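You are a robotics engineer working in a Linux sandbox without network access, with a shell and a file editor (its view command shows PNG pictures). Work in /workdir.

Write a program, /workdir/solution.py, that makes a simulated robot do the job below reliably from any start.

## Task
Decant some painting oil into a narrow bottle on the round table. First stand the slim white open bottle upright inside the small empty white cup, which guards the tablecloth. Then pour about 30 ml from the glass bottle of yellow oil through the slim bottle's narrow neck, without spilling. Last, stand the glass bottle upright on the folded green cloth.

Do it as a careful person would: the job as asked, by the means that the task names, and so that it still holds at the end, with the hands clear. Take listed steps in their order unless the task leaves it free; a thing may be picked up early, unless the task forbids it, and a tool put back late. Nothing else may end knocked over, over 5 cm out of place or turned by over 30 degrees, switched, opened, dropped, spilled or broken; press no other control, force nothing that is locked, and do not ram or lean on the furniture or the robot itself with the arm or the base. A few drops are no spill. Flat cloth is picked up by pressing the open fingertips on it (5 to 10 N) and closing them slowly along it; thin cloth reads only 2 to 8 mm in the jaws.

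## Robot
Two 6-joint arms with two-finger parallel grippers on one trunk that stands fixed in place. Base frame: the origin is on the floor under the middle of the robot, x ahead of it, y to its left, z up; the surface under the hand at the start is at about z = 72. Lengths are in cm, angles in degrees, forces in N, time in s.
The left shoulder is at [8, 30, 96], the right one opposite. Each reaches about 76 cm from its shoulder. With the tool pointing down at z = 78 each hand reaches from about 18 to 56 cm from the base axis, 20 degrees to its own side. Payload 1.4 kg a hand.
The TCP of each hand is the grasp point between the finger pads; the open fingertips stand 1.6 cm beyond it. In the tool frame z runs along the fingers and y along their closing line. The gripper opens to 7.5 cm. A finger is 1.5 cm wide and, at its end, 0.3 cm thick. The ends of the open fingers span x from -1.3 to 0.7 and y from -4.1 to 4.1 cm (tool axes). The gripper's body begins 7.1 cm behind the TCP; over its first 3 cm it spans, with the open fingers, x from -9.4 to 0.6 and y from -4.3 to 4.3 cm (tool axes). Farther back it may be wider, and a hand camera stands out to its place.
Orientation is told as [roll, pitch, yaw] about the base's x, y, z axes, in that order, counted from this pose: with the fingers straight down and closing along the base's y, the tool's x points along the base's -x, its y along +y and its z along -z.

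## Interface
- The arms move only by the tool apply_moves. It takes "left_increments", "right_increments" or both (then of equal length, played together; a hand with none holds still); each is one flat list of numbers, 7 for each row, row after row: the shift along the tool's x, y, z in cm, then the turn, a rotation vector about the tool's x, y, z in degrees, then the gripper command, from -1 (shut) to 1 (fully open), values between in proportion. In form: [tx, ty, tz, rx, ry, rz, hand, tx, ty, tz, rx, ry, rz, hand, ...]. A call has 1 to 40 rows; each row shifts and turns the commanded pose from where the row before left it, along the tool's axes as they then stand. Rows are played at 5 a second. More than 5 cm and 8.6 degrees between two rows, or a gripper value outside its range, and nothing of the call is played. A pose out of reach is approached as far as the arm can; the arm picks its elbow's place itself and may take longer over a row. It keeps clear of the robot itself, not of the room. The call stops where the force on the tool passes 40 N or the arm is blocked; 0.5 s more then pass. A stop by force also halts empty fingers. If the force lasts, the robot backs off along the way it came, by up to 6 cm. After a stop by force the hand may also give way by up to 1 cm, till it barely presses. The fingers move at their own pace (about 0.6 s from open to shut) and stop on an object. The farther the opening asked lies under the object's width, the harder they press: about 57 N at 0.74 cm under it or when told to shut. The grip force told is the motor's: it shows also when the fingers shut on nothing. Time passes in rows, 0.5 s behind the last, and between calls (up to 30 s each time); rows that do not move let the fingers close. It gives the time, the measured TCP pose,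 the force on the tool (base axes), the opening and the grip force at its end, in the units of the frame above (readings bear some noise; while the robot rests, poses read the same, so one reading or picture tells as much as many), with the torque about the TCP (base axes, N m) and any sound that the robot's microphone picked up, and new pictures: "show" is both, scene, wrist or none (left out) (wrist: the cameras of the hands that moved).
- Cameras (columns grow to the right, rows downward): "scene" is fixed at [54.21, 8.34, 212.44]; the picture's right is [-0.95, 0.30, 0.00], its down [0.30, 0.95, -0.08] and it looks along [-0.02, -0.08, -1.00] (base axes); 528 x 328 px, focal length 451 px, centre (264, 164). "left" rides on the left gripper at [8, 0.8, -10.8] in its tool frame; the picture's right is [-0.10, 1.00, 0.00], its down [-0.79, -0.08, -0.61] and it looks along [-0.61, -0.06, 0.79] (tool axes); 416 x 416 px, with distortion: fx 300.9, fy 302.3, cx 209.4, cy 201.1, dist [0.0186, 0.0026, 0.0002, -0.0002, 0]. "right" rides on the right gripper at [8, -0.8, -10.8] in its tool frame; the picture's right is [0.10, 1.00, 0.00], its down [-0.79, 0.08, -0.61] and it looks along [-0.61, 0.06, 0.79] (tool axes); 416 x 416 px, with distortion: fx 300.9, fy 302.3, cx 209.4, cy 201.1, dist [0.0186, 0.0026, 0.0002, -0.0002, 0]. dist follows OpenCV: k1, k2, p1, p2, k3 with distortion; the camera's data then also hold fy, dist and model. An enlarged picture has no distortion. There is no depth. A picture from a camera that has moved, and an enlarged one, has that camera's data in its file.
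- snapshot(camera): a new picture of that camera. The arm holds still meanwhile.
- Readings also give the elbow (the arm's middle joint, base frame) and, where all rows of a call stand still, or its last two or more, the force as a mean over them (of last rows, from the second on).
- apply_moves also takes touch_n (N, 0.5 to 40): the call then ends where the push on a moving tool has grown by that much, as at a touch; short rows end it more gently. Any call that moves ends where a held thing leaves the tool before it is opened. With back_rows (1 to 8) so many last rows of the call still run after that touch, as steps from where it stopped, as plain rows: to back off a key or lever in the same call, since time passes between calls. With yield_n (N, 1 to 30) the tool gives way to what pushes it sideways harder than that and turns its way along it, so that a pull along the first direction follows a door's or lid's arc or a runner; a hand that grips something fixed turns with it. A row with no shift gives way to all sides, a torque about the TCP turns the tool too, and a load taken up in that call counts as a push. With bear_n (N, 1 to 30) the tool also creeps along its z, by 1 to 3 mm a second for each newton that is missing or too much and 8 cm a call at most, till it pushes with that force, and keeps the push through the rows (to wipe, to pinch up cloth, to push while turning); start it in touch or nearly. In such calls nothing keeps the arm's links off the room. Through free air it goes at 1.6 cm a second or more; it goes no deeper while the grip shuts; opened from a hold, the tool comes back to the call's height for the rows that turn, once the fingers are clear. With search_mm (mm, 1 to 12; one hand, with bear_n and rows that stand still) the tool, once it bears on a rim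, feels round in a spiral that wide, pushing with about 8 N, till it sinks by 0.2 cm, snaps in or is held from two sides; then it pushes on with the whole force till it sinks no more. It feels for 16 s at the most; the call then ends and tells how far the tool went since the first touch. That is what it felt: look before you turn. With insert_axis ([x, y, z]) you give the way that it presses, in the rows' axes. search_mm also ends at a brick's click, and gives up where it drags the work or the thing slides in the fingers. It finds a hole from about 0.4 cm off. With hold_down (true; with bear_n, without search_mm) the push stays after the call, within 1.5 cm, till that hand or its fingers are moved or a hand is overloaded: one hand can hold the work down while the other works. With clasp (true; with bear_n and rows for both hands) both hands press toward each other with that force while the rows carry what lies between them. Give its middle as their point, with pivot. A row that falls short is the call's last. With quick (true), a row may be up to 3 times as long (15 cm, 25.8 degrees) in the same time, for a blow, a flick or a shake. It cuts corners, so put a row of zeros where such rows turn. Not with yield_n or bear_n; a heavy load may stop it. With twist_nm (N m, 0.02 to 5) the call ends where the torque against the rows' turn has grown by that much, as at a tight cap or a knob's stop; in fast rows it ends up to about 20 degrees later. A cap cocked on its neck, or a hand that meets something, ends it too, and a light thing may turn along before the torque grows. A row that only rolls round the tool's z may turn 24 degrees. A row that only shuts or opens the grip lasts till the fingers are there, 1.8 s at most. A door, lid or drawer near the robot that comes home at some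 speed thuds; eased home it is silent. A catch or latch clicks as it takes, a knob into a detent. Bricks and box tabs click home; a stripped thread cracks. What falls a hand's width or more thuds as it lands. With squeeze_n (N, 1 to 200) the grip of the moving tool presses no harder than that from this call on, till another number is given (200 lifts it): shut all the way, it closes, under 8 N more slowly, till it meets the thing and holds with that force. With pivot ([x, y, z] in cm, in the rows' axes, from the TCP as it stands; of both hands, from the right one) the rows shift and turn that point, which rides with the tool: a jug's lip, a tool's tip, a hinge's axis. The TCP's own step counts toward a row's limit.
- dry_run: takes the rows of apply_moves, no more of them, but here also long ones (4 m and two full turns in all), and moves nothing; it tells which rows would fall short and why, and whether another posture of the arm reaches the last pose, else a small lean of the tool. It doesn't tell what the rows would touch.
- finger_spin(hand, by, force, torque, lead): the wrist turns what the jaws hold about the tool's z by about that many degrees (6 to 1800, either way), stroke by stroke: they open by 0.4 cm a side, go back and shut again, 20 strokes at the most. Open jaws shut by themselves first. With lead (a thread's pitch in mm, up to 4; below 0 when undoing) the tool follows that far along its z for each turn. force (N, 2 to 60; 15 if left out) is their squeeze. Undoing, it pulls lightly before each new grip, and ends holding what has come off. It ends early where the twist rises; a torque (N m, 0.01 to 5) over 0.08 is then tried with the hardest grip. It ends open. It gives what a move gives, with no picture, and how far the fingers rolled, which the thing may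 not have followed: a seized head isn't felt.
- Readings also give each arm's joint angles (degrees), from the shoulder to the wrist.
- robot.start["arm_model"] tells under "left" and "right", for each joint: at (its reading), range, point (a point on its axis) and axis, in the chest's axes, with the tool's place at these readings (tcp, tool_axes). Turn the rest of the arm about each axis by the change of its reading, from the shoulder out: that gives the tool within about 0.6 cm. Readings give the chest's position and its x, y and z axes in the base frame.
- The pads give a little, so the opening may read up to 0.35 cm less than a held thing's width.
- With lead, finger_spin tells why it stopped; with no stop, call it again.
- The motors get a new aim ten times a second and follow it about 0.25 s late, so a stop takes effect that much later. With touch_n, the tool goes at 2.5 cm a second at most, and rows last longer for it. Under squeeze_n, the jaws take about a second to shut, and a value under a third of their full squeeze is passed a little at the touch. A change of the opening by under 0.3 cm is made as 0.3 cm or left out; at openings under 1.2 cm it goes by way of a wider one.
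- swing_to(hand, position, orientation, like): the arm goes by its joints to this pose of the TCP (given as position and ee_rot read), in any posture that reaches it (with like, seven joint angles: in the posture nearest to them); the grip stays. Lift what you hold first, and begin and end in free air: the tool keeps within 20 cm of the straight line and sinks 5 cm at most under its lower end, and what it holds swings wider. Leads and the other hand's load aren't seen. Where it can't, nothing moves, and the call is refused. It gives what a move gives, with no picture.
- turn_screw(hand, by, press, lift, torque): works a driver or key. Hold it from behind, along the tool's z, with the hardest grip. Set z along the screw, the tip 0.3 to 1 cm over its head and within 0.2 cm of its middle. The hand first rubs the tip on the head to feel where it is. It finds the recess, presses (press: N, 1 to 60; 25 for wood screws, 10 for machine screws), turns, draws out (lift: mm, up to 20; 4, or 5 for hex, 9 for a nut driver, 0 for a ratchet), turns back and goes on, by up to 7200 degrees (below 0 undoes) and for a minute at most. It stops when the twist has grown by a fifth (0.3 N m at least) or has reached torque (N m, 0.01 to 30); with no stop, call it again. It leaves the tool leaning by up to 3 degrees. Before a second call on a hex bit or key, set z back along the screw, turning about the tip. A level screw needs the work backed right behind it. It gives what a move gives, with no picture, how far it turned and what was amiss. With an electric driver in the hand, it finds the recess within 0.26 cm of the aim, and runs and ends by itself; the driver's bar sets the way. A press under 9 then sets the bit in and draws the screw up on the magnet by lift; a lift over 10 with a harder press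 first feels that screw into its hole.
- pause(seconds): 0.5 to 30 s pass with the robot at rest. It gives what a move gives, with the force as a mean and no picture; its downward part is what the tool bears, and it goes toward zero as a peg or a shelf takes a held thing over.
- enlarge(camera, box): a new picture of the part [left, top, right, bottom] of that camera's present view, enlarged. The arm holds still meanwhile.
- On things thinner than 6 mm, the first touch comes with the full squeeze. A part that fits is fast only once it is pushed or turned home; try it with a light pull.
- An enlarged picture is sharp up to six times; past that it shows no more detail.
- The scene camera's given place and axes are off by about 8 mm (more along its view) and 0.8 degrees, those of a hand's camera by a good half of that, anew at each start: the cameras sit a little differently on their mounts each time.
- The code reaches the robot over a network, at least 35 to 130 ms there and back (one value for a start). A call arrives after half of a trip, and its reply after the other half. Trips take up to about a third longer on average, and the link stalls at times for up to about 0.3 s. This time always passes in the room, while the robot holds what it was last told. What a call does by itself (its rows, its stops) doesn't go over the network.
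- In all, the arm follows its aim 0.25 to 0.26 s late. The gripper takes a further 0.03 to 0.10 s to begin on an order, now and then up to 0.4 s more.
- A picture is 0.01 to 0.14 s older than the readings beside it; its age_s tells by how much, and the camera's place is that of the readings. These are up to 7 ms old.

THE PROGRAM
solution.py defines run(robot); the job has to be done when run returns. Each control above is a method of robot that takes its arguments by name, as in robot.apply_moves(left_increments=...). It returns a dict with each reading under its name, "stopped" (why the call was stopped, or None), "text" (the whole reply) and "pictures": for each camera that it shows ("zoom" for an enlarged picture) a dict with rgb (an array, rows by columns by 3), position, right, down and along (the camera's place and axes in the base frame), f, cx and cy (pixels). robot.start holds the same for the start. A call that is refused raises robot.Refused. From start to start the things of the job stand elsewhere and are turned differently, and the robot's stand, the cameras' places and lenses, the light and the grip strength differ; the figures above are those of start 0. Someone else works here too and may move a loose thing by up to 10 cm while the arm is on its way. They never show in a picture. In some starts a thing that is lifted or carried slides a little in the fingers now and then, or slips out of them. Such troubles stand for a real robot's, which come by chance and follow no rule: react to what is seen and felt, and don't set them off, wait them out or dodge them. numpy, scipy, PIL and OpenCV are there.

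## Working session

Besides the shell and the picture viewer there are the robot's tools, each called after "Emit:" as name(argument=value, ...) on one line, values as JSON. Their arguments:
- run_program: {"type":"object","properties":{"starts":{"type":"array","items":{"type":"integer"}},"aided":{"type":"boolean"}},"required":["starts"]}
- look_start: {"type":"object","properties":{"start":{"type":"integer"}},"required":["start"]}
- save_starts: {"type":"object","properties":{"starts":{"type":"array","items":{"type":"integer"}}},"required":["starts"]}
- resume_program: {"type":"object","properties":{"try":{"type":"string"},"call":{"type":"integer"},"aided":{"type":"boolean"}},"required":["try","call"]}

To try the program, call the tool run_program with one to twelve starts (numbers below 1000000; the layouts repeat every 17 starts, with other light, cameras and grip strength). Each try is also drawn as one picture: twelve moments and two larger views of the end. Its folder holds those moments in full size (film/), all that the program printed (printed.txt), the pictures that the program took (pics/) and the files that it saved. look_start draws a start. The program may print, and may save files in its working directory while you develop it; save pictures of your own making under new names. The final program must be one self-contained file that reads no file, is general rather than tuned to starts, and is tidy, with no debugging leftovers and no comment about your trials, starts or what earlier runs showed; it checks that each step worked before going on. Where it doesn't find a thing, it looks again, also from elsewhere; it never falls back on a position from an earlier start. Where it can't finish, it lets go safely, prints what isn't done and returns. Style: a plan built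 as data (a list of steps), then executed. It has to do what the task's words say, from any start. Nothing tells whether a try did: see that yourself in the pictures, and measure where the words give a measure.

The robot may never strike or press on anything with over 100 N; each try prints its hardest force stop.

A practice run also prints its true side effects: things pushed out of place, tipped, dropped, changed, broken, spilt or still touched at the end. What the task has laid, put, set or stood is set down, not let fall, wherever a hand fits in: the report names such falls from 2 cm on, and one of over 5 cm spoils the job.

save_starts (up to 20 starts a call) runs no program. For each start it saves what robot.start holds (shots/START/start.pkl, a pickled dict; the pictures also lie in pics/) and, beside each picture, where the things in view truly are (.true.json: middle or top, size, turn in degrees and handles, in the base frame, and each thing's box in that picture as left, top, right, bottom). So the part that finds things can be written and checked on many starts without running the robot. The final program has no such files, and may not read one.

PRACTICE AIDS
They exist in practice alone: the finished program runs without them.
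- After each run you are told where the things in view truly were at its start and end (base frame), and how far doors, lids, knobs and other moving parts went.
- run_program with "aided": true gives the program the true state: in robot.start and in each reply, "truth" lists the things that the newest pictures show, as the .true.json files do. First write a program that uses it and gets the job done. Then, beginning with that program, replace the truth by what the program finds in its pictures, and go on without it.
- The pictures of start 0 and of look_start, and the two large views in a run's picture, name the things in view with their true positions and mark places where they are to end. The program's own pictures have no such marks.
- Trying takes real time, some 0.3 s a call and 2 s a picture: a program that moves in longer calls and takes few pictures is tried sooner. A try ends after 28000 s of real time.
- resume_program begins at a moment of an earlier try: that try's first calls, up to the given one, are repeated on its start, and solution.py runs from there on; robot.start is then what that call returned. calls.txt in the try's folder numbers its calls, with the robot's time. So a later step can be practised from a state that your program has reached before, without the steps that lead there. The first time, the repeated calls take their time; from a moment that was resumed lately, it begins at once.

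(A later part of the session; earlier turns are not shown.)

View /workdir/dev/ov0.png

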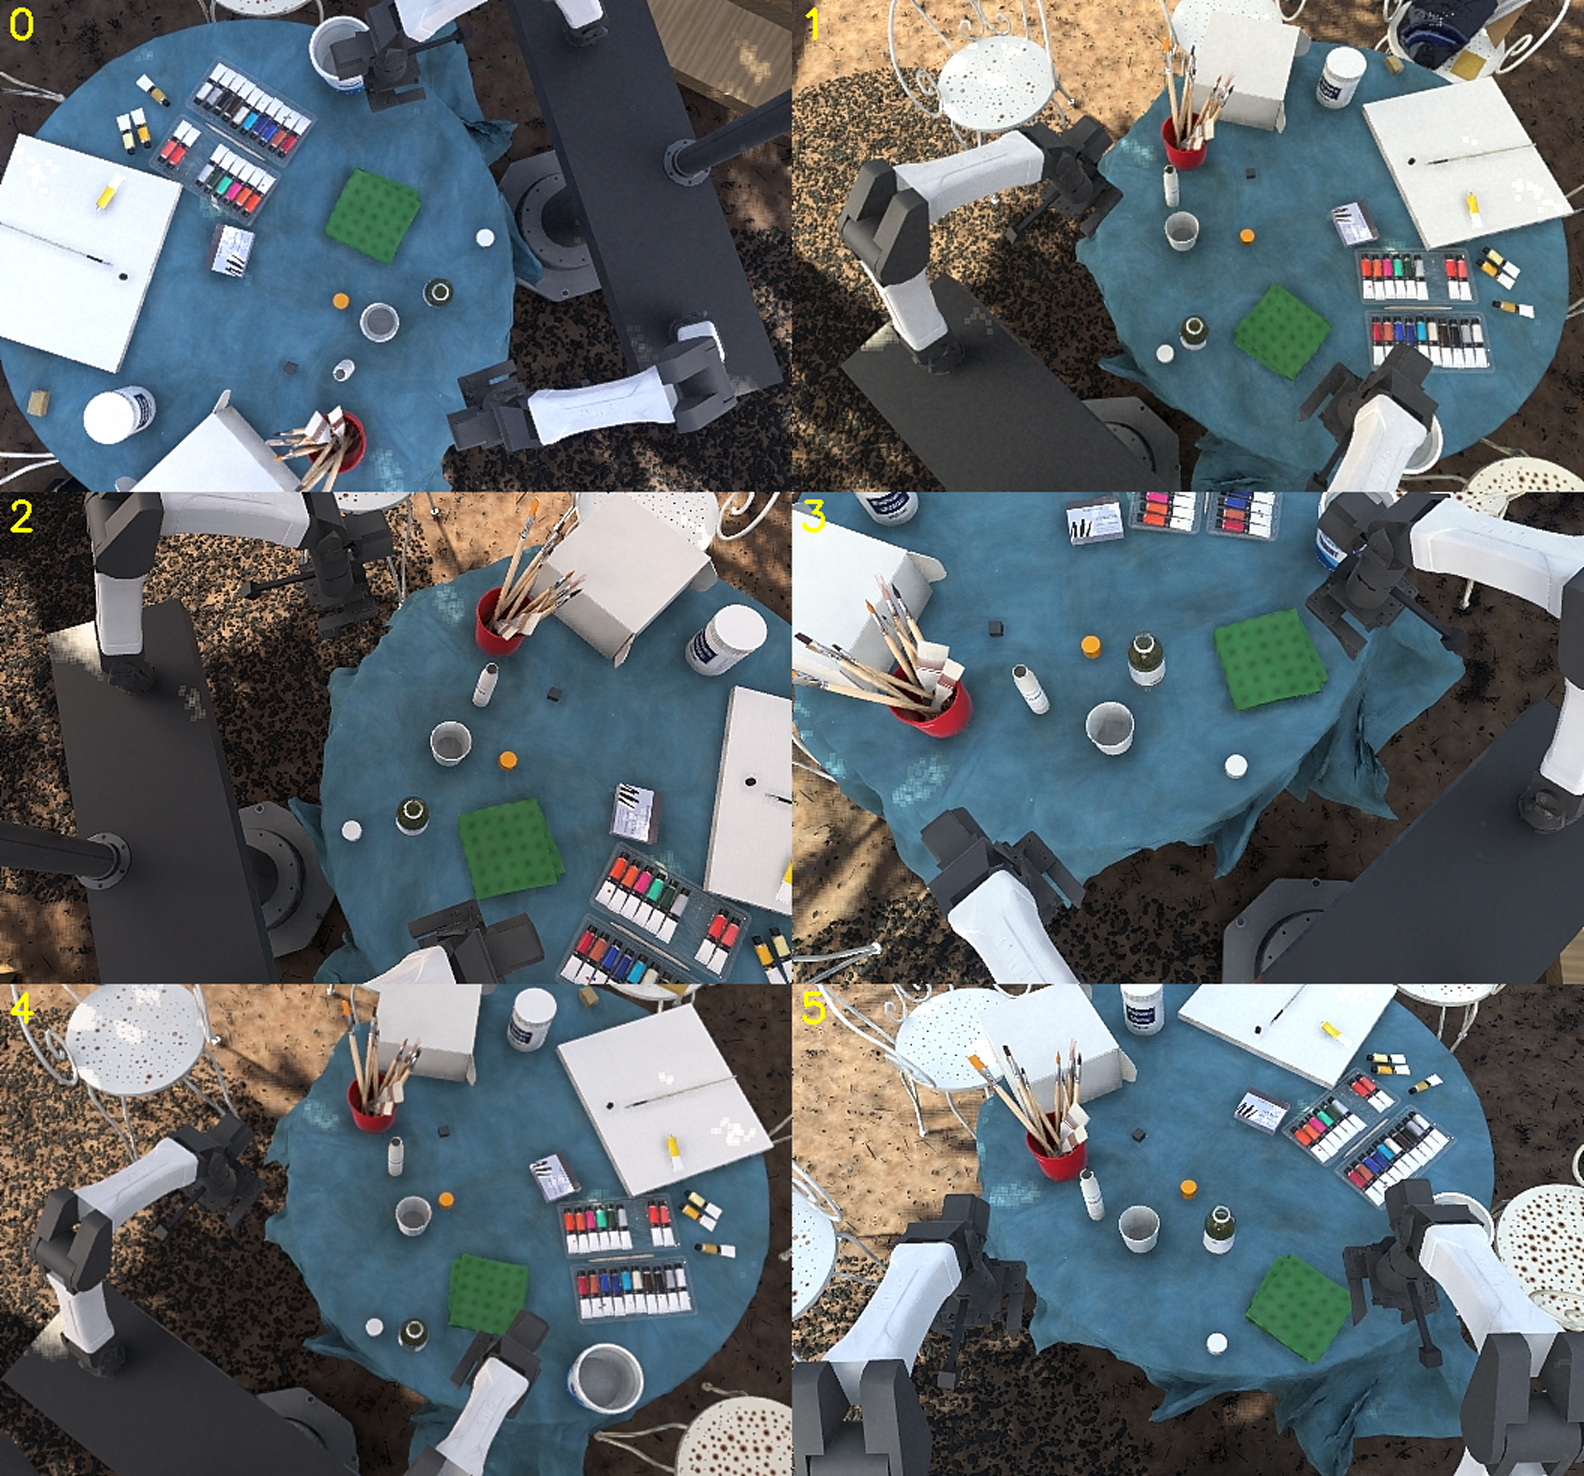

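View /workdir/dev/ov1.png

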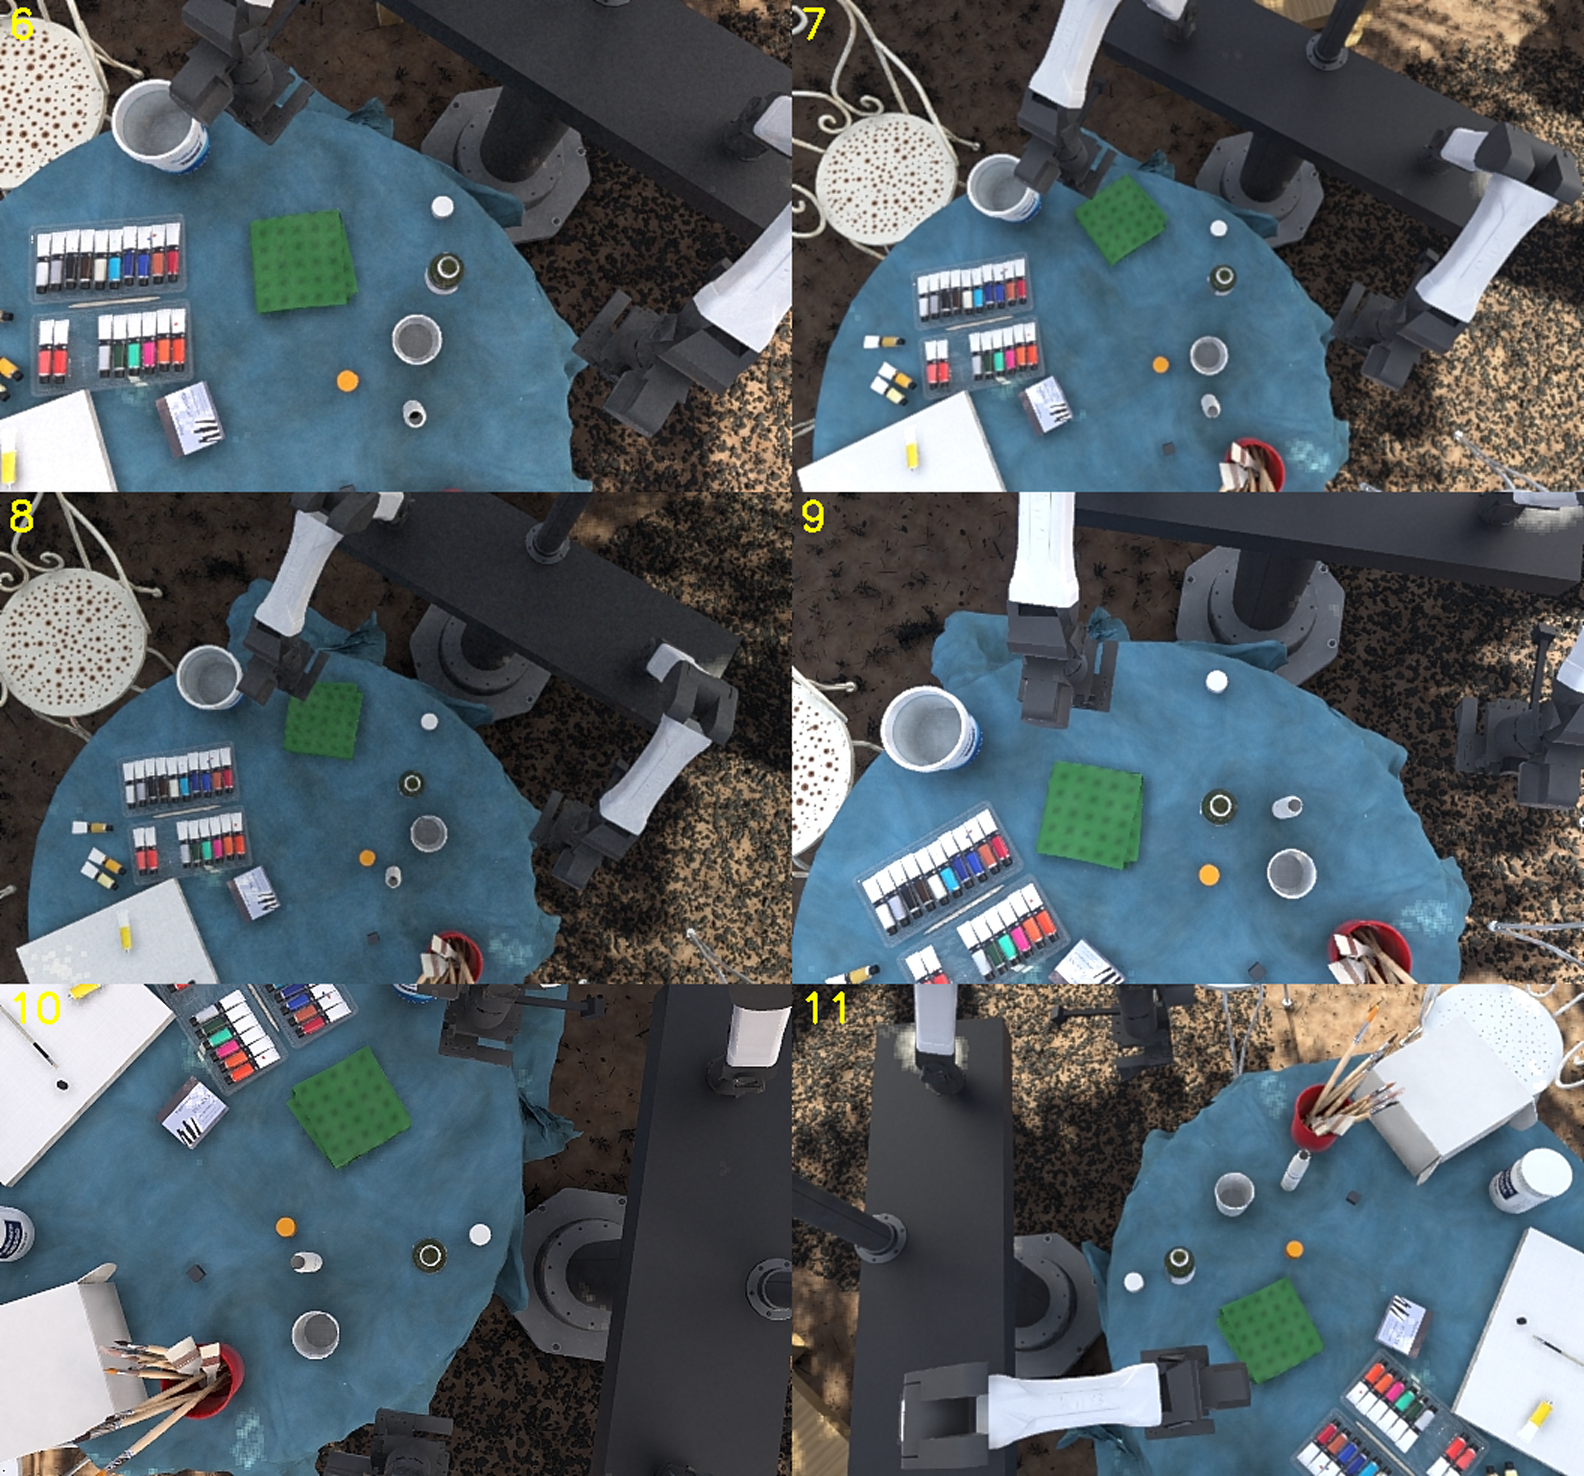

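View /workdir/dev/ov2.png

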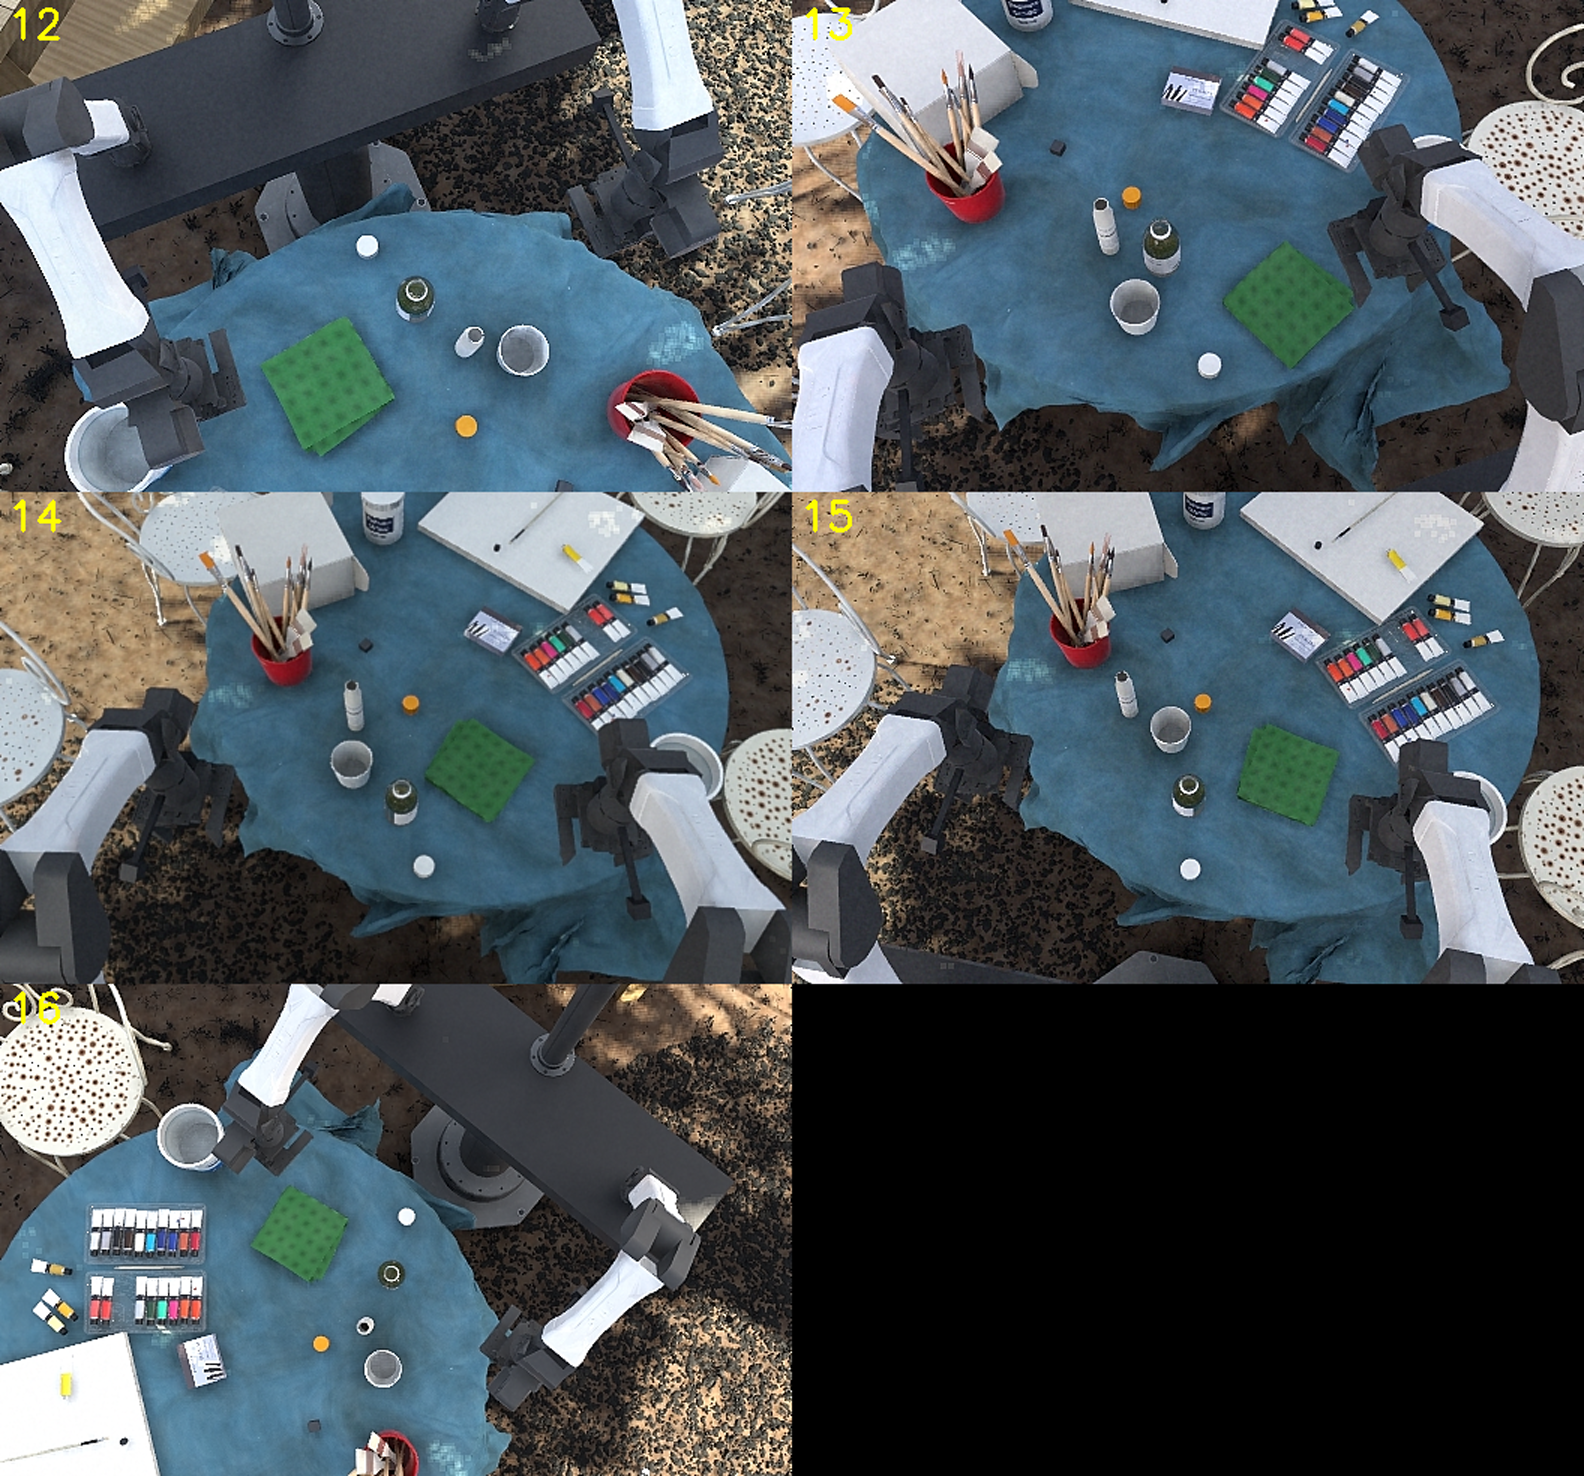

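```bash
cd /workdir; cat > dev/kin.py <<'E'
import numpy as np
from scipy.spatial.transform import Rotation as Rot
R0=np.diag([-1.,1,-1])
def rot(ee): return Rot.from_euler('xyz',ee,degrees=True).as_matrix()@R0
def ee(R): return Rot.from_matrix(R@R0.T).as_euler('xyz',degrees=True)
def rv(v): return Rot.from_rotvec(v,degrees=True).as_matrix()
def tool(yaw,theta): return rv([0,0,yaw])@rv([0,-theta,0])@R0
def fk(m,q,chest):
    R=np.eye(3);t=np.zeros(3)
    for a,p,q0,qi in zip(m['axis'],m['point'],m['at'],q):
        Rj=rv(np.array(a)*(qi-q0));p=np.array(p)
        t=t+R@(p-Rj@p);R=R@Rj
    return R@np.array(m['tcp'])+t+chest,R@np.array(m['tool_axes']).T
E
cat > dev/e1.py <<'E'
import pickle
class Rb:
    def __init__(s,robot):
        s.r=robot;s.last=robot.start;s.log=[]
        s.cmd={h:(np.array(robot.start[h+'_position']),rot(robot.start[h+'_ee_rot'])) for h in('left','right')}
        s.g={'left':1,'right':1}
    def go(s,h,p,R,show='none',step=3,ang=7,rest=0,**kw):
        p0,Ra=s.cmd[h];p=np.array(p,float)
        w=Rot.from_matrix(Ra.T@R).as_rotvec(degrees=True)
        n=max(1,int(np.ceil(max(np.linalg.norm(p-p0)/step,np.linalg.norm(w)/ang))))
        rows=[]
        for i in range(n):
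            Ri=Ra@rv(w*i/n)
            rows+=list(Ri.T@(p-p0)/n)+list(w/n)+[s.g[h]]
        rows+=[0,0,0,0,0,0,s.g[h]]*rest
        r=s.r.apply_moves(**{h+'_increments':[float(x) for x in rows]},show=show,**kw)
        s.cmd[h]=(p,R);s.last=r
        e=Rot.from_matrix(rot(r[h+'_ee_rot'])@R.T).as_rotvec(degrees=True)
        print(h,'t',r['clock'],'cmd',p.round(2),'err',(np.array(r[h+'_position'])-p).round(2),e.round(1),'F',r[h+'_ft_force'],'q',r[h+'_joint angles'],r['stopped'])
        s.log.append(r)
        return r
def proj(c,p):
    d=np.array(p)-c['position'];z=d@c['along']
    return np.array([c['cx']+c['f']*(d@c['right'])/z,c['cy']+c['f']*(d@c['down'])/z])
def run(robot):
    import os,sys
    print(os.getcwd(),os.path.exists('/workdir/dev/kin.py'))
    b=Rb(robot)
    print(robot.start['truth'] if len(str(robot.start['truth']))<1500 else str(robot.start['truth'])[:1500])
    oil=np.array([46.6,9.3,79.1]);slim=np.array([68.7,18,79.5]);cup=np.array([59.4,11.3,75.5])
    sc=robot.start['pictures']['scene']
    u=proj(sc,(oil+slim)/2)
    r=robot.enlarge(camera='scene',box=[int(u[0]-50),int(u[1]-50),int(u[0]+50),int(u[1]+50)])
    print(r['text']);print({k:(v if k!='rgb' else v.shape) for k,v in r['pictures']['zoom'].items()})
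    for i in range(3): b.go('right',*b.cmd['right'])
    b.go('right',[39,-25,97],tool(0,0))
    yaw=44
    d=np.array([np.cos(np.radians(yaw)),np.sin(np.radians(yaw)),0])
    r=b.go('right',oil-12*d+[0,0,10],tool(yaw,50),show='both');print(r['text'])
    for i in range(2): b.go('right',*b.cmd['right'])
    r=b.go('right',oil-9*d+[0,0,2],tool(yaw,53),show='both')
    robot.enlarge(camera='right',box=[108,88,308,288])
    u=proj(sc,r['right_position'])
    robot.enlarge(camera='scene',box=[int(u[0]-60),int(u[1]-80),int(u[0]+60),int(u[1]+40)])
    yaw=-11
    d=np.array([np.cos(np.radians(yaw)),np.sin(np.radians(yaw)),0])
    b.go('left',[42,28,98],tool(-5,30))
    r=b.go('left',slim-9*d+[0,0,6],tool(yaw,53),show='both')
    robot.enlarge(camera='left',box=[108,108,308,308])
    r=b.go('left',slim-9*d+[0,0,12],tool(yaw,40),show='both')
    robot.enlarge(camera='left',box=[108,108,308,308])
    pickle.dump(b.log,open('log.pkl','wb'))
E
cat dev/kin.py dev/e1.py > solution.py
python3 - <<'E'
import sys,pickle;sys.path.insert(0,'/workdir/dev')
from kin import *
s=pickle.load(open('/workdir/shots/0/start.pkl','rb'))
print(fk(s['arm_model']['left'],s['left_joint angles'],np.array(s['chest position'])),rot(s['left_ee_rot']))
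print(tool(0,90))
E
```

```text
(array([39.66518553, 30.11132476, 88.54883092]), array([[-9.99996950e-01,  5.29416901e-03,  7.18969848e-05],
       [ 5.29805732e-03,  9.99993160e-01,  5.19796909e-03],
       [ 3.49424799e-05,  5.20201013e-03, -9.99996933e-01]])) [[-9.99986292e-01  5.23589206e-03  2.74153172e-05]
 [ 5.23596383e-03  9.99972585e-01  5.23589206e-03]
 [ 0.00000000e+00  5.23596383e-03 -9.99986292e-01]]
[[-2.22044605e-16  0.00000000e+00  1.00000000e+00]
 [ 0.00000000e+00  1.00000000e+00  0.00000000e+00]
 [-1.00000000e+00  0.00000000e+00 -2.22044605e-16]]
```

Emit:
run_program(starts=[0], aided=true)

```text
start 0: the program ran to its end; ended at 15 s after 16 calls; force stops 0; side effects: none; picture: runs/002_start0/film.png
truly, at the start (base frame, cm): empty varnish bottle middle [68.7, 18.0, 79.5], turned -38.0 degrees; mixing cup top [59.4, 11.3, 72.4], turned -166.0 degrees; linseed oil bottle middle [46.6, 9.3, 79.1], turned 124.0 degrees; folded cleaning cloth middle [54.2, -10.3, 73.0], turned -43.0 degrees; water tub middle [50.3, -41.3, 78.2], turned -153.0 degrees; mixing cup middle [59.4, 11.3, 75.5], turned -166.0 degrees; paint tube middle [65.2, -30.9, 72.7], turned 130.0 degrees; paint tube middle [66.8, -32.6, 72.7], turned 130.0 degrees; white bottle cap middle [33.9, 1.4, 73.1], turned -135.0 degrees; tube cap middle [68.8, -27.8, 73.1], turned 130.0 degrees; paint tube middle [68.4, -34.3, 72.7], turned 130.0 degrees; narrow white paintbrush middle [72.8, 28.8, 79.2], turned -157.0 degrees; tube cap middle [70.4, -29.6, 73.1], turned 130.0 degrees; paint tube middle [69.7, -36.3, 72.7], turned 130.0 degrees; tube cap middle [72.0, -31.3, 73.1], turned 130.0 degrees; red brush pot middle [73.8, 30.3, 77.0], turned -135.0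 degrees
truly, at the end (base frame, cm): empty varnish bottle middle [68.7, 18.0, 79.5], turned -38.0 degrees; mixing cup top [59.4, 11.3, 72.4], turned -166.0 degrees; linseed oil bottle middle [46.6, 9.3, 79.1], turned 124.0 degrees; folded cleaning cloth middle [54.2, -10.3, 73.0], turned -43.0 degrees; mixing cup middle [59.4, 11.3, 75.5], turned -166.0 degrees; narrow white paintbrush middle [72.8, 28.8, 79.2], turned -157.0 degrees; black round paintbrush middle [77.6, 26.1, 84.4], turned -153.0 degrees; fine round paintbrush middle [77.9, 27.2, 83.2], turned -130.0 degrees; wide white paintbrush middle [75.8, 28.8, 79.3], turned -138.0 degrees; capped round paintbrush middle [79.0, 27.6, 85.7], turned -147.0 degrees; brown round paintbrush middle [78.3, 27.6, 82.8], turned -130.0 degrees; orange round paintbrush middle [79.1, 29.7, 84.0], turned -142.0 degrees; red brush pot middle [73.8, 30.3, 77.0], turned -135.0 degrees; medium flat paintbrush middle [77.8, 32.6, 82.1], turned -99.0 degrees; wide orange flat paintbrush middle [76.0, 35.8, 83.9], turned -107.0 degrees; small dark flat paintbrush middle [77.1, 33.7, 81.7], turned -114.0 degrees
 'right': array([-0.9525,  0.3044,  0.    ]), 'down': array([ 0.3034,  0.9494, -0.0814]), 'along': array([-0.0248, -0.0775, -0.9967]), 'f': 1477.9, 'cx': 283.7, 'cy': -23.0, 'age_s': 0.105, 'rgb': (328, 528, 3)}
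right t 0.9 cmd [ 39.67 -30.26  88.44] err [ 0.   -0.02  0.  ] [0. 0. 0.] F [-0.1, 0.2, 0.2] q [-0.3, 26.8, 0.0, 93.3, 60.0, 90.3, -0.3] None
right t 1.7 cmd [ 39.67 -30.26  88.44] err [ 0.   -0.02  0.  ] [0. 0. 0.] F [0.6, -0.4, 0.2] q [-0.3, 26.8, 0.0, 93.3, 60.0, 90.3, -0.3] None
right t 2.5 cmd [ 39.67 -30.26  88.44] err [ 0.   -0.02  0.  ] [0. 0. 0.] F [0.8, -0.7, 0.0] q [-0.3, 26.8, 0.0, 93.3, 60.0, 90.3, -0.3] None
right t 4.0 cmd [ 39. -25.  97.] err [-0.13 -0.16 -0.58] [-0.4  1.2  0.1] F [-0.6, -1.1, -2.3] q [7.6, 24.3, 0.0, 78.8, 78.1, 90.3, 7.5] None
right t 6.6 cmd [37.97  0.96 89.1 ] err [0.03 0.04 0.55] [ 0.7  0.1 -0.1] F [-0.4, -0.4, 2.4] q [43.9, 12.1, 0.0, 123.9, -6.3, 89.7, 0.5] None
clock: 6.6
left_position: [39.64, 30.09, 88.54]
left_ee_rot: [0.3, 0.0, -0.3]
left_ft_force: [-0.1, -0.3, 0.4]
left_ft_torque: [0.01, -0.02, -0.02]
left_opening: 7.5
left_grip_force: 0.1
left_joint angles: [0.0, 26.6, 0.0, 93.3, 60.1, 90.3, -0.3]
left_elbow: [19.8, 30.0, 119.6]
right_position: [38.0, 1.0, 89.65]
right_ee_rot: [0.9, -50.4, 43.2]
right_ft_force: [-0.4, -0.4, 2.4]
right_ft_torque: [-0.02, 0.13, 0.05]
right_opening: 7.5
right_grip_force: 0.0
right_joint angles: [43.9, 12.1, 0.0, 123.9, -6.3, 89.7, 0.5]
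right_elbow: [11.4, -24.82, 121.8]
right joints allow a turn about the tool's z of: [120.0, -120.0]
chest position: [0.01, 0.0, 95.99]
chest axes: [[1.0, 0.0, 0.0], [0.0, 1.0, 0.0], [0.0, 0.0, 1.0]]
right t 7.4 cmd [37.97  0.96 89.1 ] err [0.01 0.05 0.55] [ 0.7  0.1 -0.1] F [0.4, -1.4, 1.9] q [44.0, 12.1, 0.0, 123.9, -6.3, 89.7, 0.5] None
right t 8.2 cmd [37.97  0.96 89.1 ] err [0.01 0.05 0.55] [ 0.7  0.1 -0.1] F [0.2, -0.7, 1.1] q [44.0, 12.1, 0.0, 123.9, -6.3, 89.7, 0.5] None
right t 9.4 cmd [40.13  3.05 81.1 ] err [-0.05  0.    0.33] [ 0.3 -0.  -0.2] F [-1.2, -1.5, 3.8] q [44.1, 29.5, 0.0, 125.3, -28.0, 90.2, 0.3] None
left t 11.3 cmd [42. 28. 98.] err [ 0.07  0.07 -0.16] [0.1 0.3 0.3] F [-0.8, -0.4, -0.6] q [2.9, 1.9, 0.0, 105.3, 43.2, 89.2, -1.6] None
left t 13.6 cmd [59.87 19.72 85.5 ] err [-0.33  0.3   0.2 ] [-0.   0.5  0.2] F [-5.8, 1.5, 2.0] q [10.5, 34.7, 0.0, 102.5, -9.7, 89.7, -0.1] None
left t 14.7 cmd [59.87 19.72 91.5 ] err [0.13 0.06 0.57] [-0.1 -0.9  0.3] F [-2.2, 1.3, -0.4] q [10.7, 36.4, 0.0, 76.8, 25.9, 90.0, -0.1] None
```

```bash
cd /workdir; ls -R runs/002_start0 | head -70; head -c 2500 runs/002_start0/printed.txt; cat runs/002_start0/calls.txt | cut -c1-200
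```

```text
runs/002_start0:
calls.txt
film
film.png
log.pkl
pics
printed.txt
solution.py

runs/002_start0/film:
00_0s.png
01_0s.png
02_7s.png
03_7s.png
04_9s.png
05_9s.png
06_14s.png
07_14s.png
08_15s.png
09_15s.png
10_15s.png
11_15s.png

runs/002_start0/pics:
000_left.json
000_left.png
000_right.json
000_right.png
000_scene.json
000_scene.png
001_zoom.json
001_zoom.png
006_right.json
006_right.png
006_scene.json
006_scene.png
009_right.json
009_right.png
009_scene.json
009_scene.png
010_zoom.json
010_zoom.png
011_zoom.json
011_zoom.png
013_left.json
013_left.png
013_scene.json
013_scene.png
014_zoom.json
014_zoom.png
015_left.json
015_left.png
015_scene.json
015_scene.png
016_zoom.json
016_zoom.png
/workdir/runs/002_start0 True
[{'name': 'empty varnish bottle', 'centre': [68.7, 18.0, 79.5], 'size': [3.0, 3.0, 15.0], 'yaw': -38.0, 'tilt': 0, 'foot_top_z': [72.0, 87.0]}, {'name': 'mixing cup', 'top': [59.4, 11.3, 72.4], 'size': [4.1, 4.1], 'yaw': -166.0}, {'name': 'linseed oil bottle', 'centre': [46.6, 9.3, 79.1], 'size': [5.8, 5.7, 14.3], 'yaw': 124.0, 'tilt': 0, 'foot_top_z': [72.0, 86.3]}, {'name': 'folded cleaning cloth', 'centre': [54.2, -10.3, 73.0], 'size': [16.1, 16.8, 2.0], 'yaw': -43.0, 'tilt': 0, 'foot_top_z': [71.9, 74.1]}, {'name': 'water tub', 'centre': [50.3, -41.3, 78.2], 'size': [12.7, 12.4, 12.4], 'yaw': -153.0, 'tilt': 0, 'foot_top_z': [72.0, 84.4]}, {'name': 'mixing cup', 'centre': [59.4, 11.3, 75.5], 'size': [7.4, 7.2, 7.0], 'yaw': -166.0, 'tilt': 0, 'foot_top_z': [72.0, 79.0]}, {'name': 'paint tube', 'centre': [65.2, -30.9, 72.7], 'size': [2.3, 1.7, 9.4], 'yaw': 130.0, 'tilt': 85, 'foot_top_z': [71.4, 74.0]}, {'name': 'paint tube', 'centre': [66.8, -32.6, 72.7], 'size': [2.3, 1.7, 9.4], 'yaw': 130.0, 'tilt': 85, 'foot_top_z': [71.4, 74.0]}, {'name':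 'white bottle cap', 'centre': [33.9, 1.4, 73.1], 'size': [3.4, 3.4, 2.2], 'yaw': -135.0, 'tilt': 0, 'foot_top_z': [72.0, 74.2]}, {'name': 'tube cap', 'centre': [68.8, -27.8, 73.1], 'size': [1.4, 1.4, 1.2], 'yaw': 130.0, 'tilt': 85, 'foot_top_z': [72.4, 73.9]}, {'name': 'paint tube', 'centre': [68.4, -34.3, 72.7], 'size': [2.3, 1.7, 9.4], 'yaw': 130.0, 'tilt': 85, 'foot_top_z': [71.4, 74.0]}, {'name': 'narrow white paintbrush', 'centre
3.28 times; it has an f, cx and cy of its own
{'position': array([ 54.21,   8.34, 212.44]), 'right': array([-0.9525,  0.3044,  0.    ]), 'down': array([ 0.3034,  0.9494, -0.0814]), 'along': array([-0.0248, -0.0775, -0.9967]), 'f': 1477.9, 'cx': 283.7, 'cy': -23.0, 'age_s': 0.105, 'rgb': (328, 528, 3)}
right t 0.9 cmd [ 39.67 -30.26  88.44] err [ 0.   -0.02  0.  ] [0. 0. 0.] F [-0.1, 0.2, 0.2] q [-0.3, 26.8, 0.0, 93.3, 60.0, 90.3, -0.3] None
right t 1.7 cmd [ 39.67 -30.26  88.44] err [ 0.   -0.02  0.  ] [0. 0. 0.] F [0.6, -0.4, 0.2] q [-0.3, 26.8, 0.0, 93.3, 60.0, 90.3, -0.3] None
right t 2.5 cmd [ 39.67 -30.26  88.44] err [ 0.   -0.02  0.  ] [0. 0. 0.] F [0.8, -0.7, 0.0] q [-0.3, 26.8, 0.0, 93.3, 60.0, 90.3, -0.3] None
right t 4.0 cmd [ 39. -25.  97.] err [-0.13 -0.16 -0.58] [-0.4  1.2  0.1] F [-0.6, -1.1, -2.3] q [7.6, 24.3, 0.0, 78.8, 78.1, 90.3, 7.5] None
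right t 6.6 cmd [37.97  0.96 89.1 ] err [0.03 0.04 0.55] [ 0.7  0.1 -0.1] F [-0.4, -0.4, 2.4] q [41 0.1 s enlarge
2 0.9 s apply_moves
3 1.7 s apply_moves
4 2.5 s apply_moves
5 4.0 s apply_moves
6 6.6 s apply_moves
7 7.4 s apply_moves
8 8.2 s apply_moves
9 9.4 s apply_moves
10 9.5 s enlarge
11 9.6 s enlarge
12 11.3 s apply_moves
13 13.6 s apply_moves
14 13.7 s enlarge
15 14.7 s apply_moves
16 14.8 s enlarge
```

View /workdir/runs/002_start0/film.png

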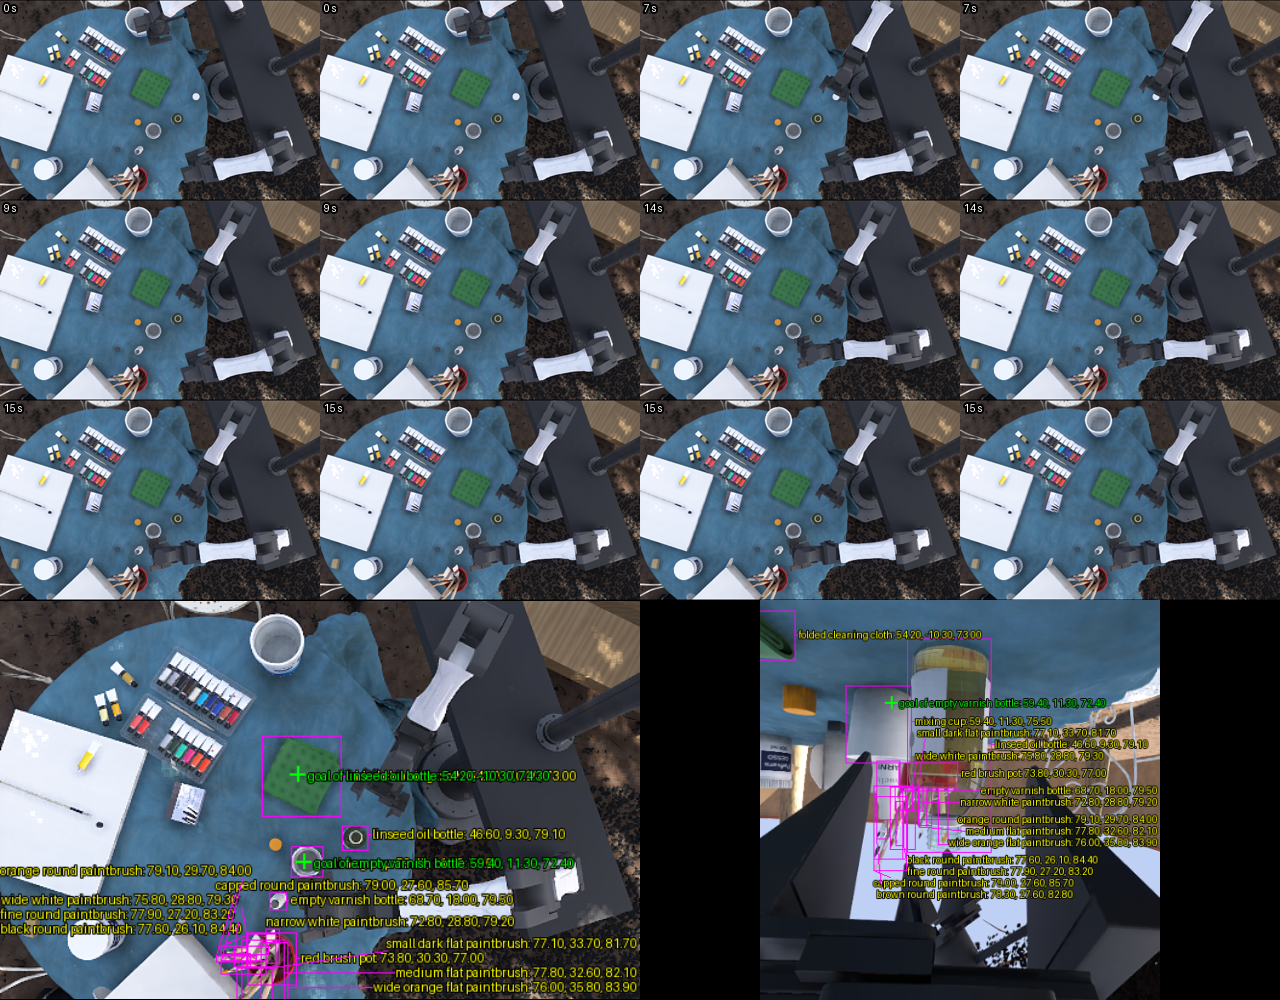

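```bash
cd /workdir; cat > dev/mont.py <<'E'
import sys,numpy as np,cv2
from PIL import Image
def mont(files,out,cols=3,H=416,flip=True):
    ims=[]
    for f in files:
        im=np.array(Image.open(f).convert('RGB')) if isinstance(f,str) else f
        if flip and im.shape[0]==im.shape[1]: im=im[::-1,::-1]
        im=cv2.resize(np.ascontiguousarray(im),(int(im.shape[1]*H/im.shape[0]),H),interpolation=cv2.INTER_CUBIC if H>im.shape[0] else cv2.INTER_AREA)
        if isinstance(f,str): cv2.putText(im,f.split('/')[-1][:-4],(3,14),0,0.5,(255,255,0),1)
        ims.append(im)
    rows=[np.hstack(ims[i:i+cols]) for i in range(0,len(ims),cols)]
    W=max(r.shape[1] for r in rows)
    Image.fromarray(np.vstack([np.pad(r,((0,0),(0,W-r.shape[1]),(0,0))) for r in rows])).save(out)
if __name__=='__main__':
    d=sys.argv[1];mont([f'{d}/pics/{n}.png' for n in sys.argv[4:]],'/workdir/dev/m.png',int(sys.argv[2]),int(sys.argv[3]))
E
python3 dev/mont.py runs/002_start0 3 480 009_right 010_zoom 013_left 014_zoom 016_zoom 001_zoom
```

```text
(no output)
```

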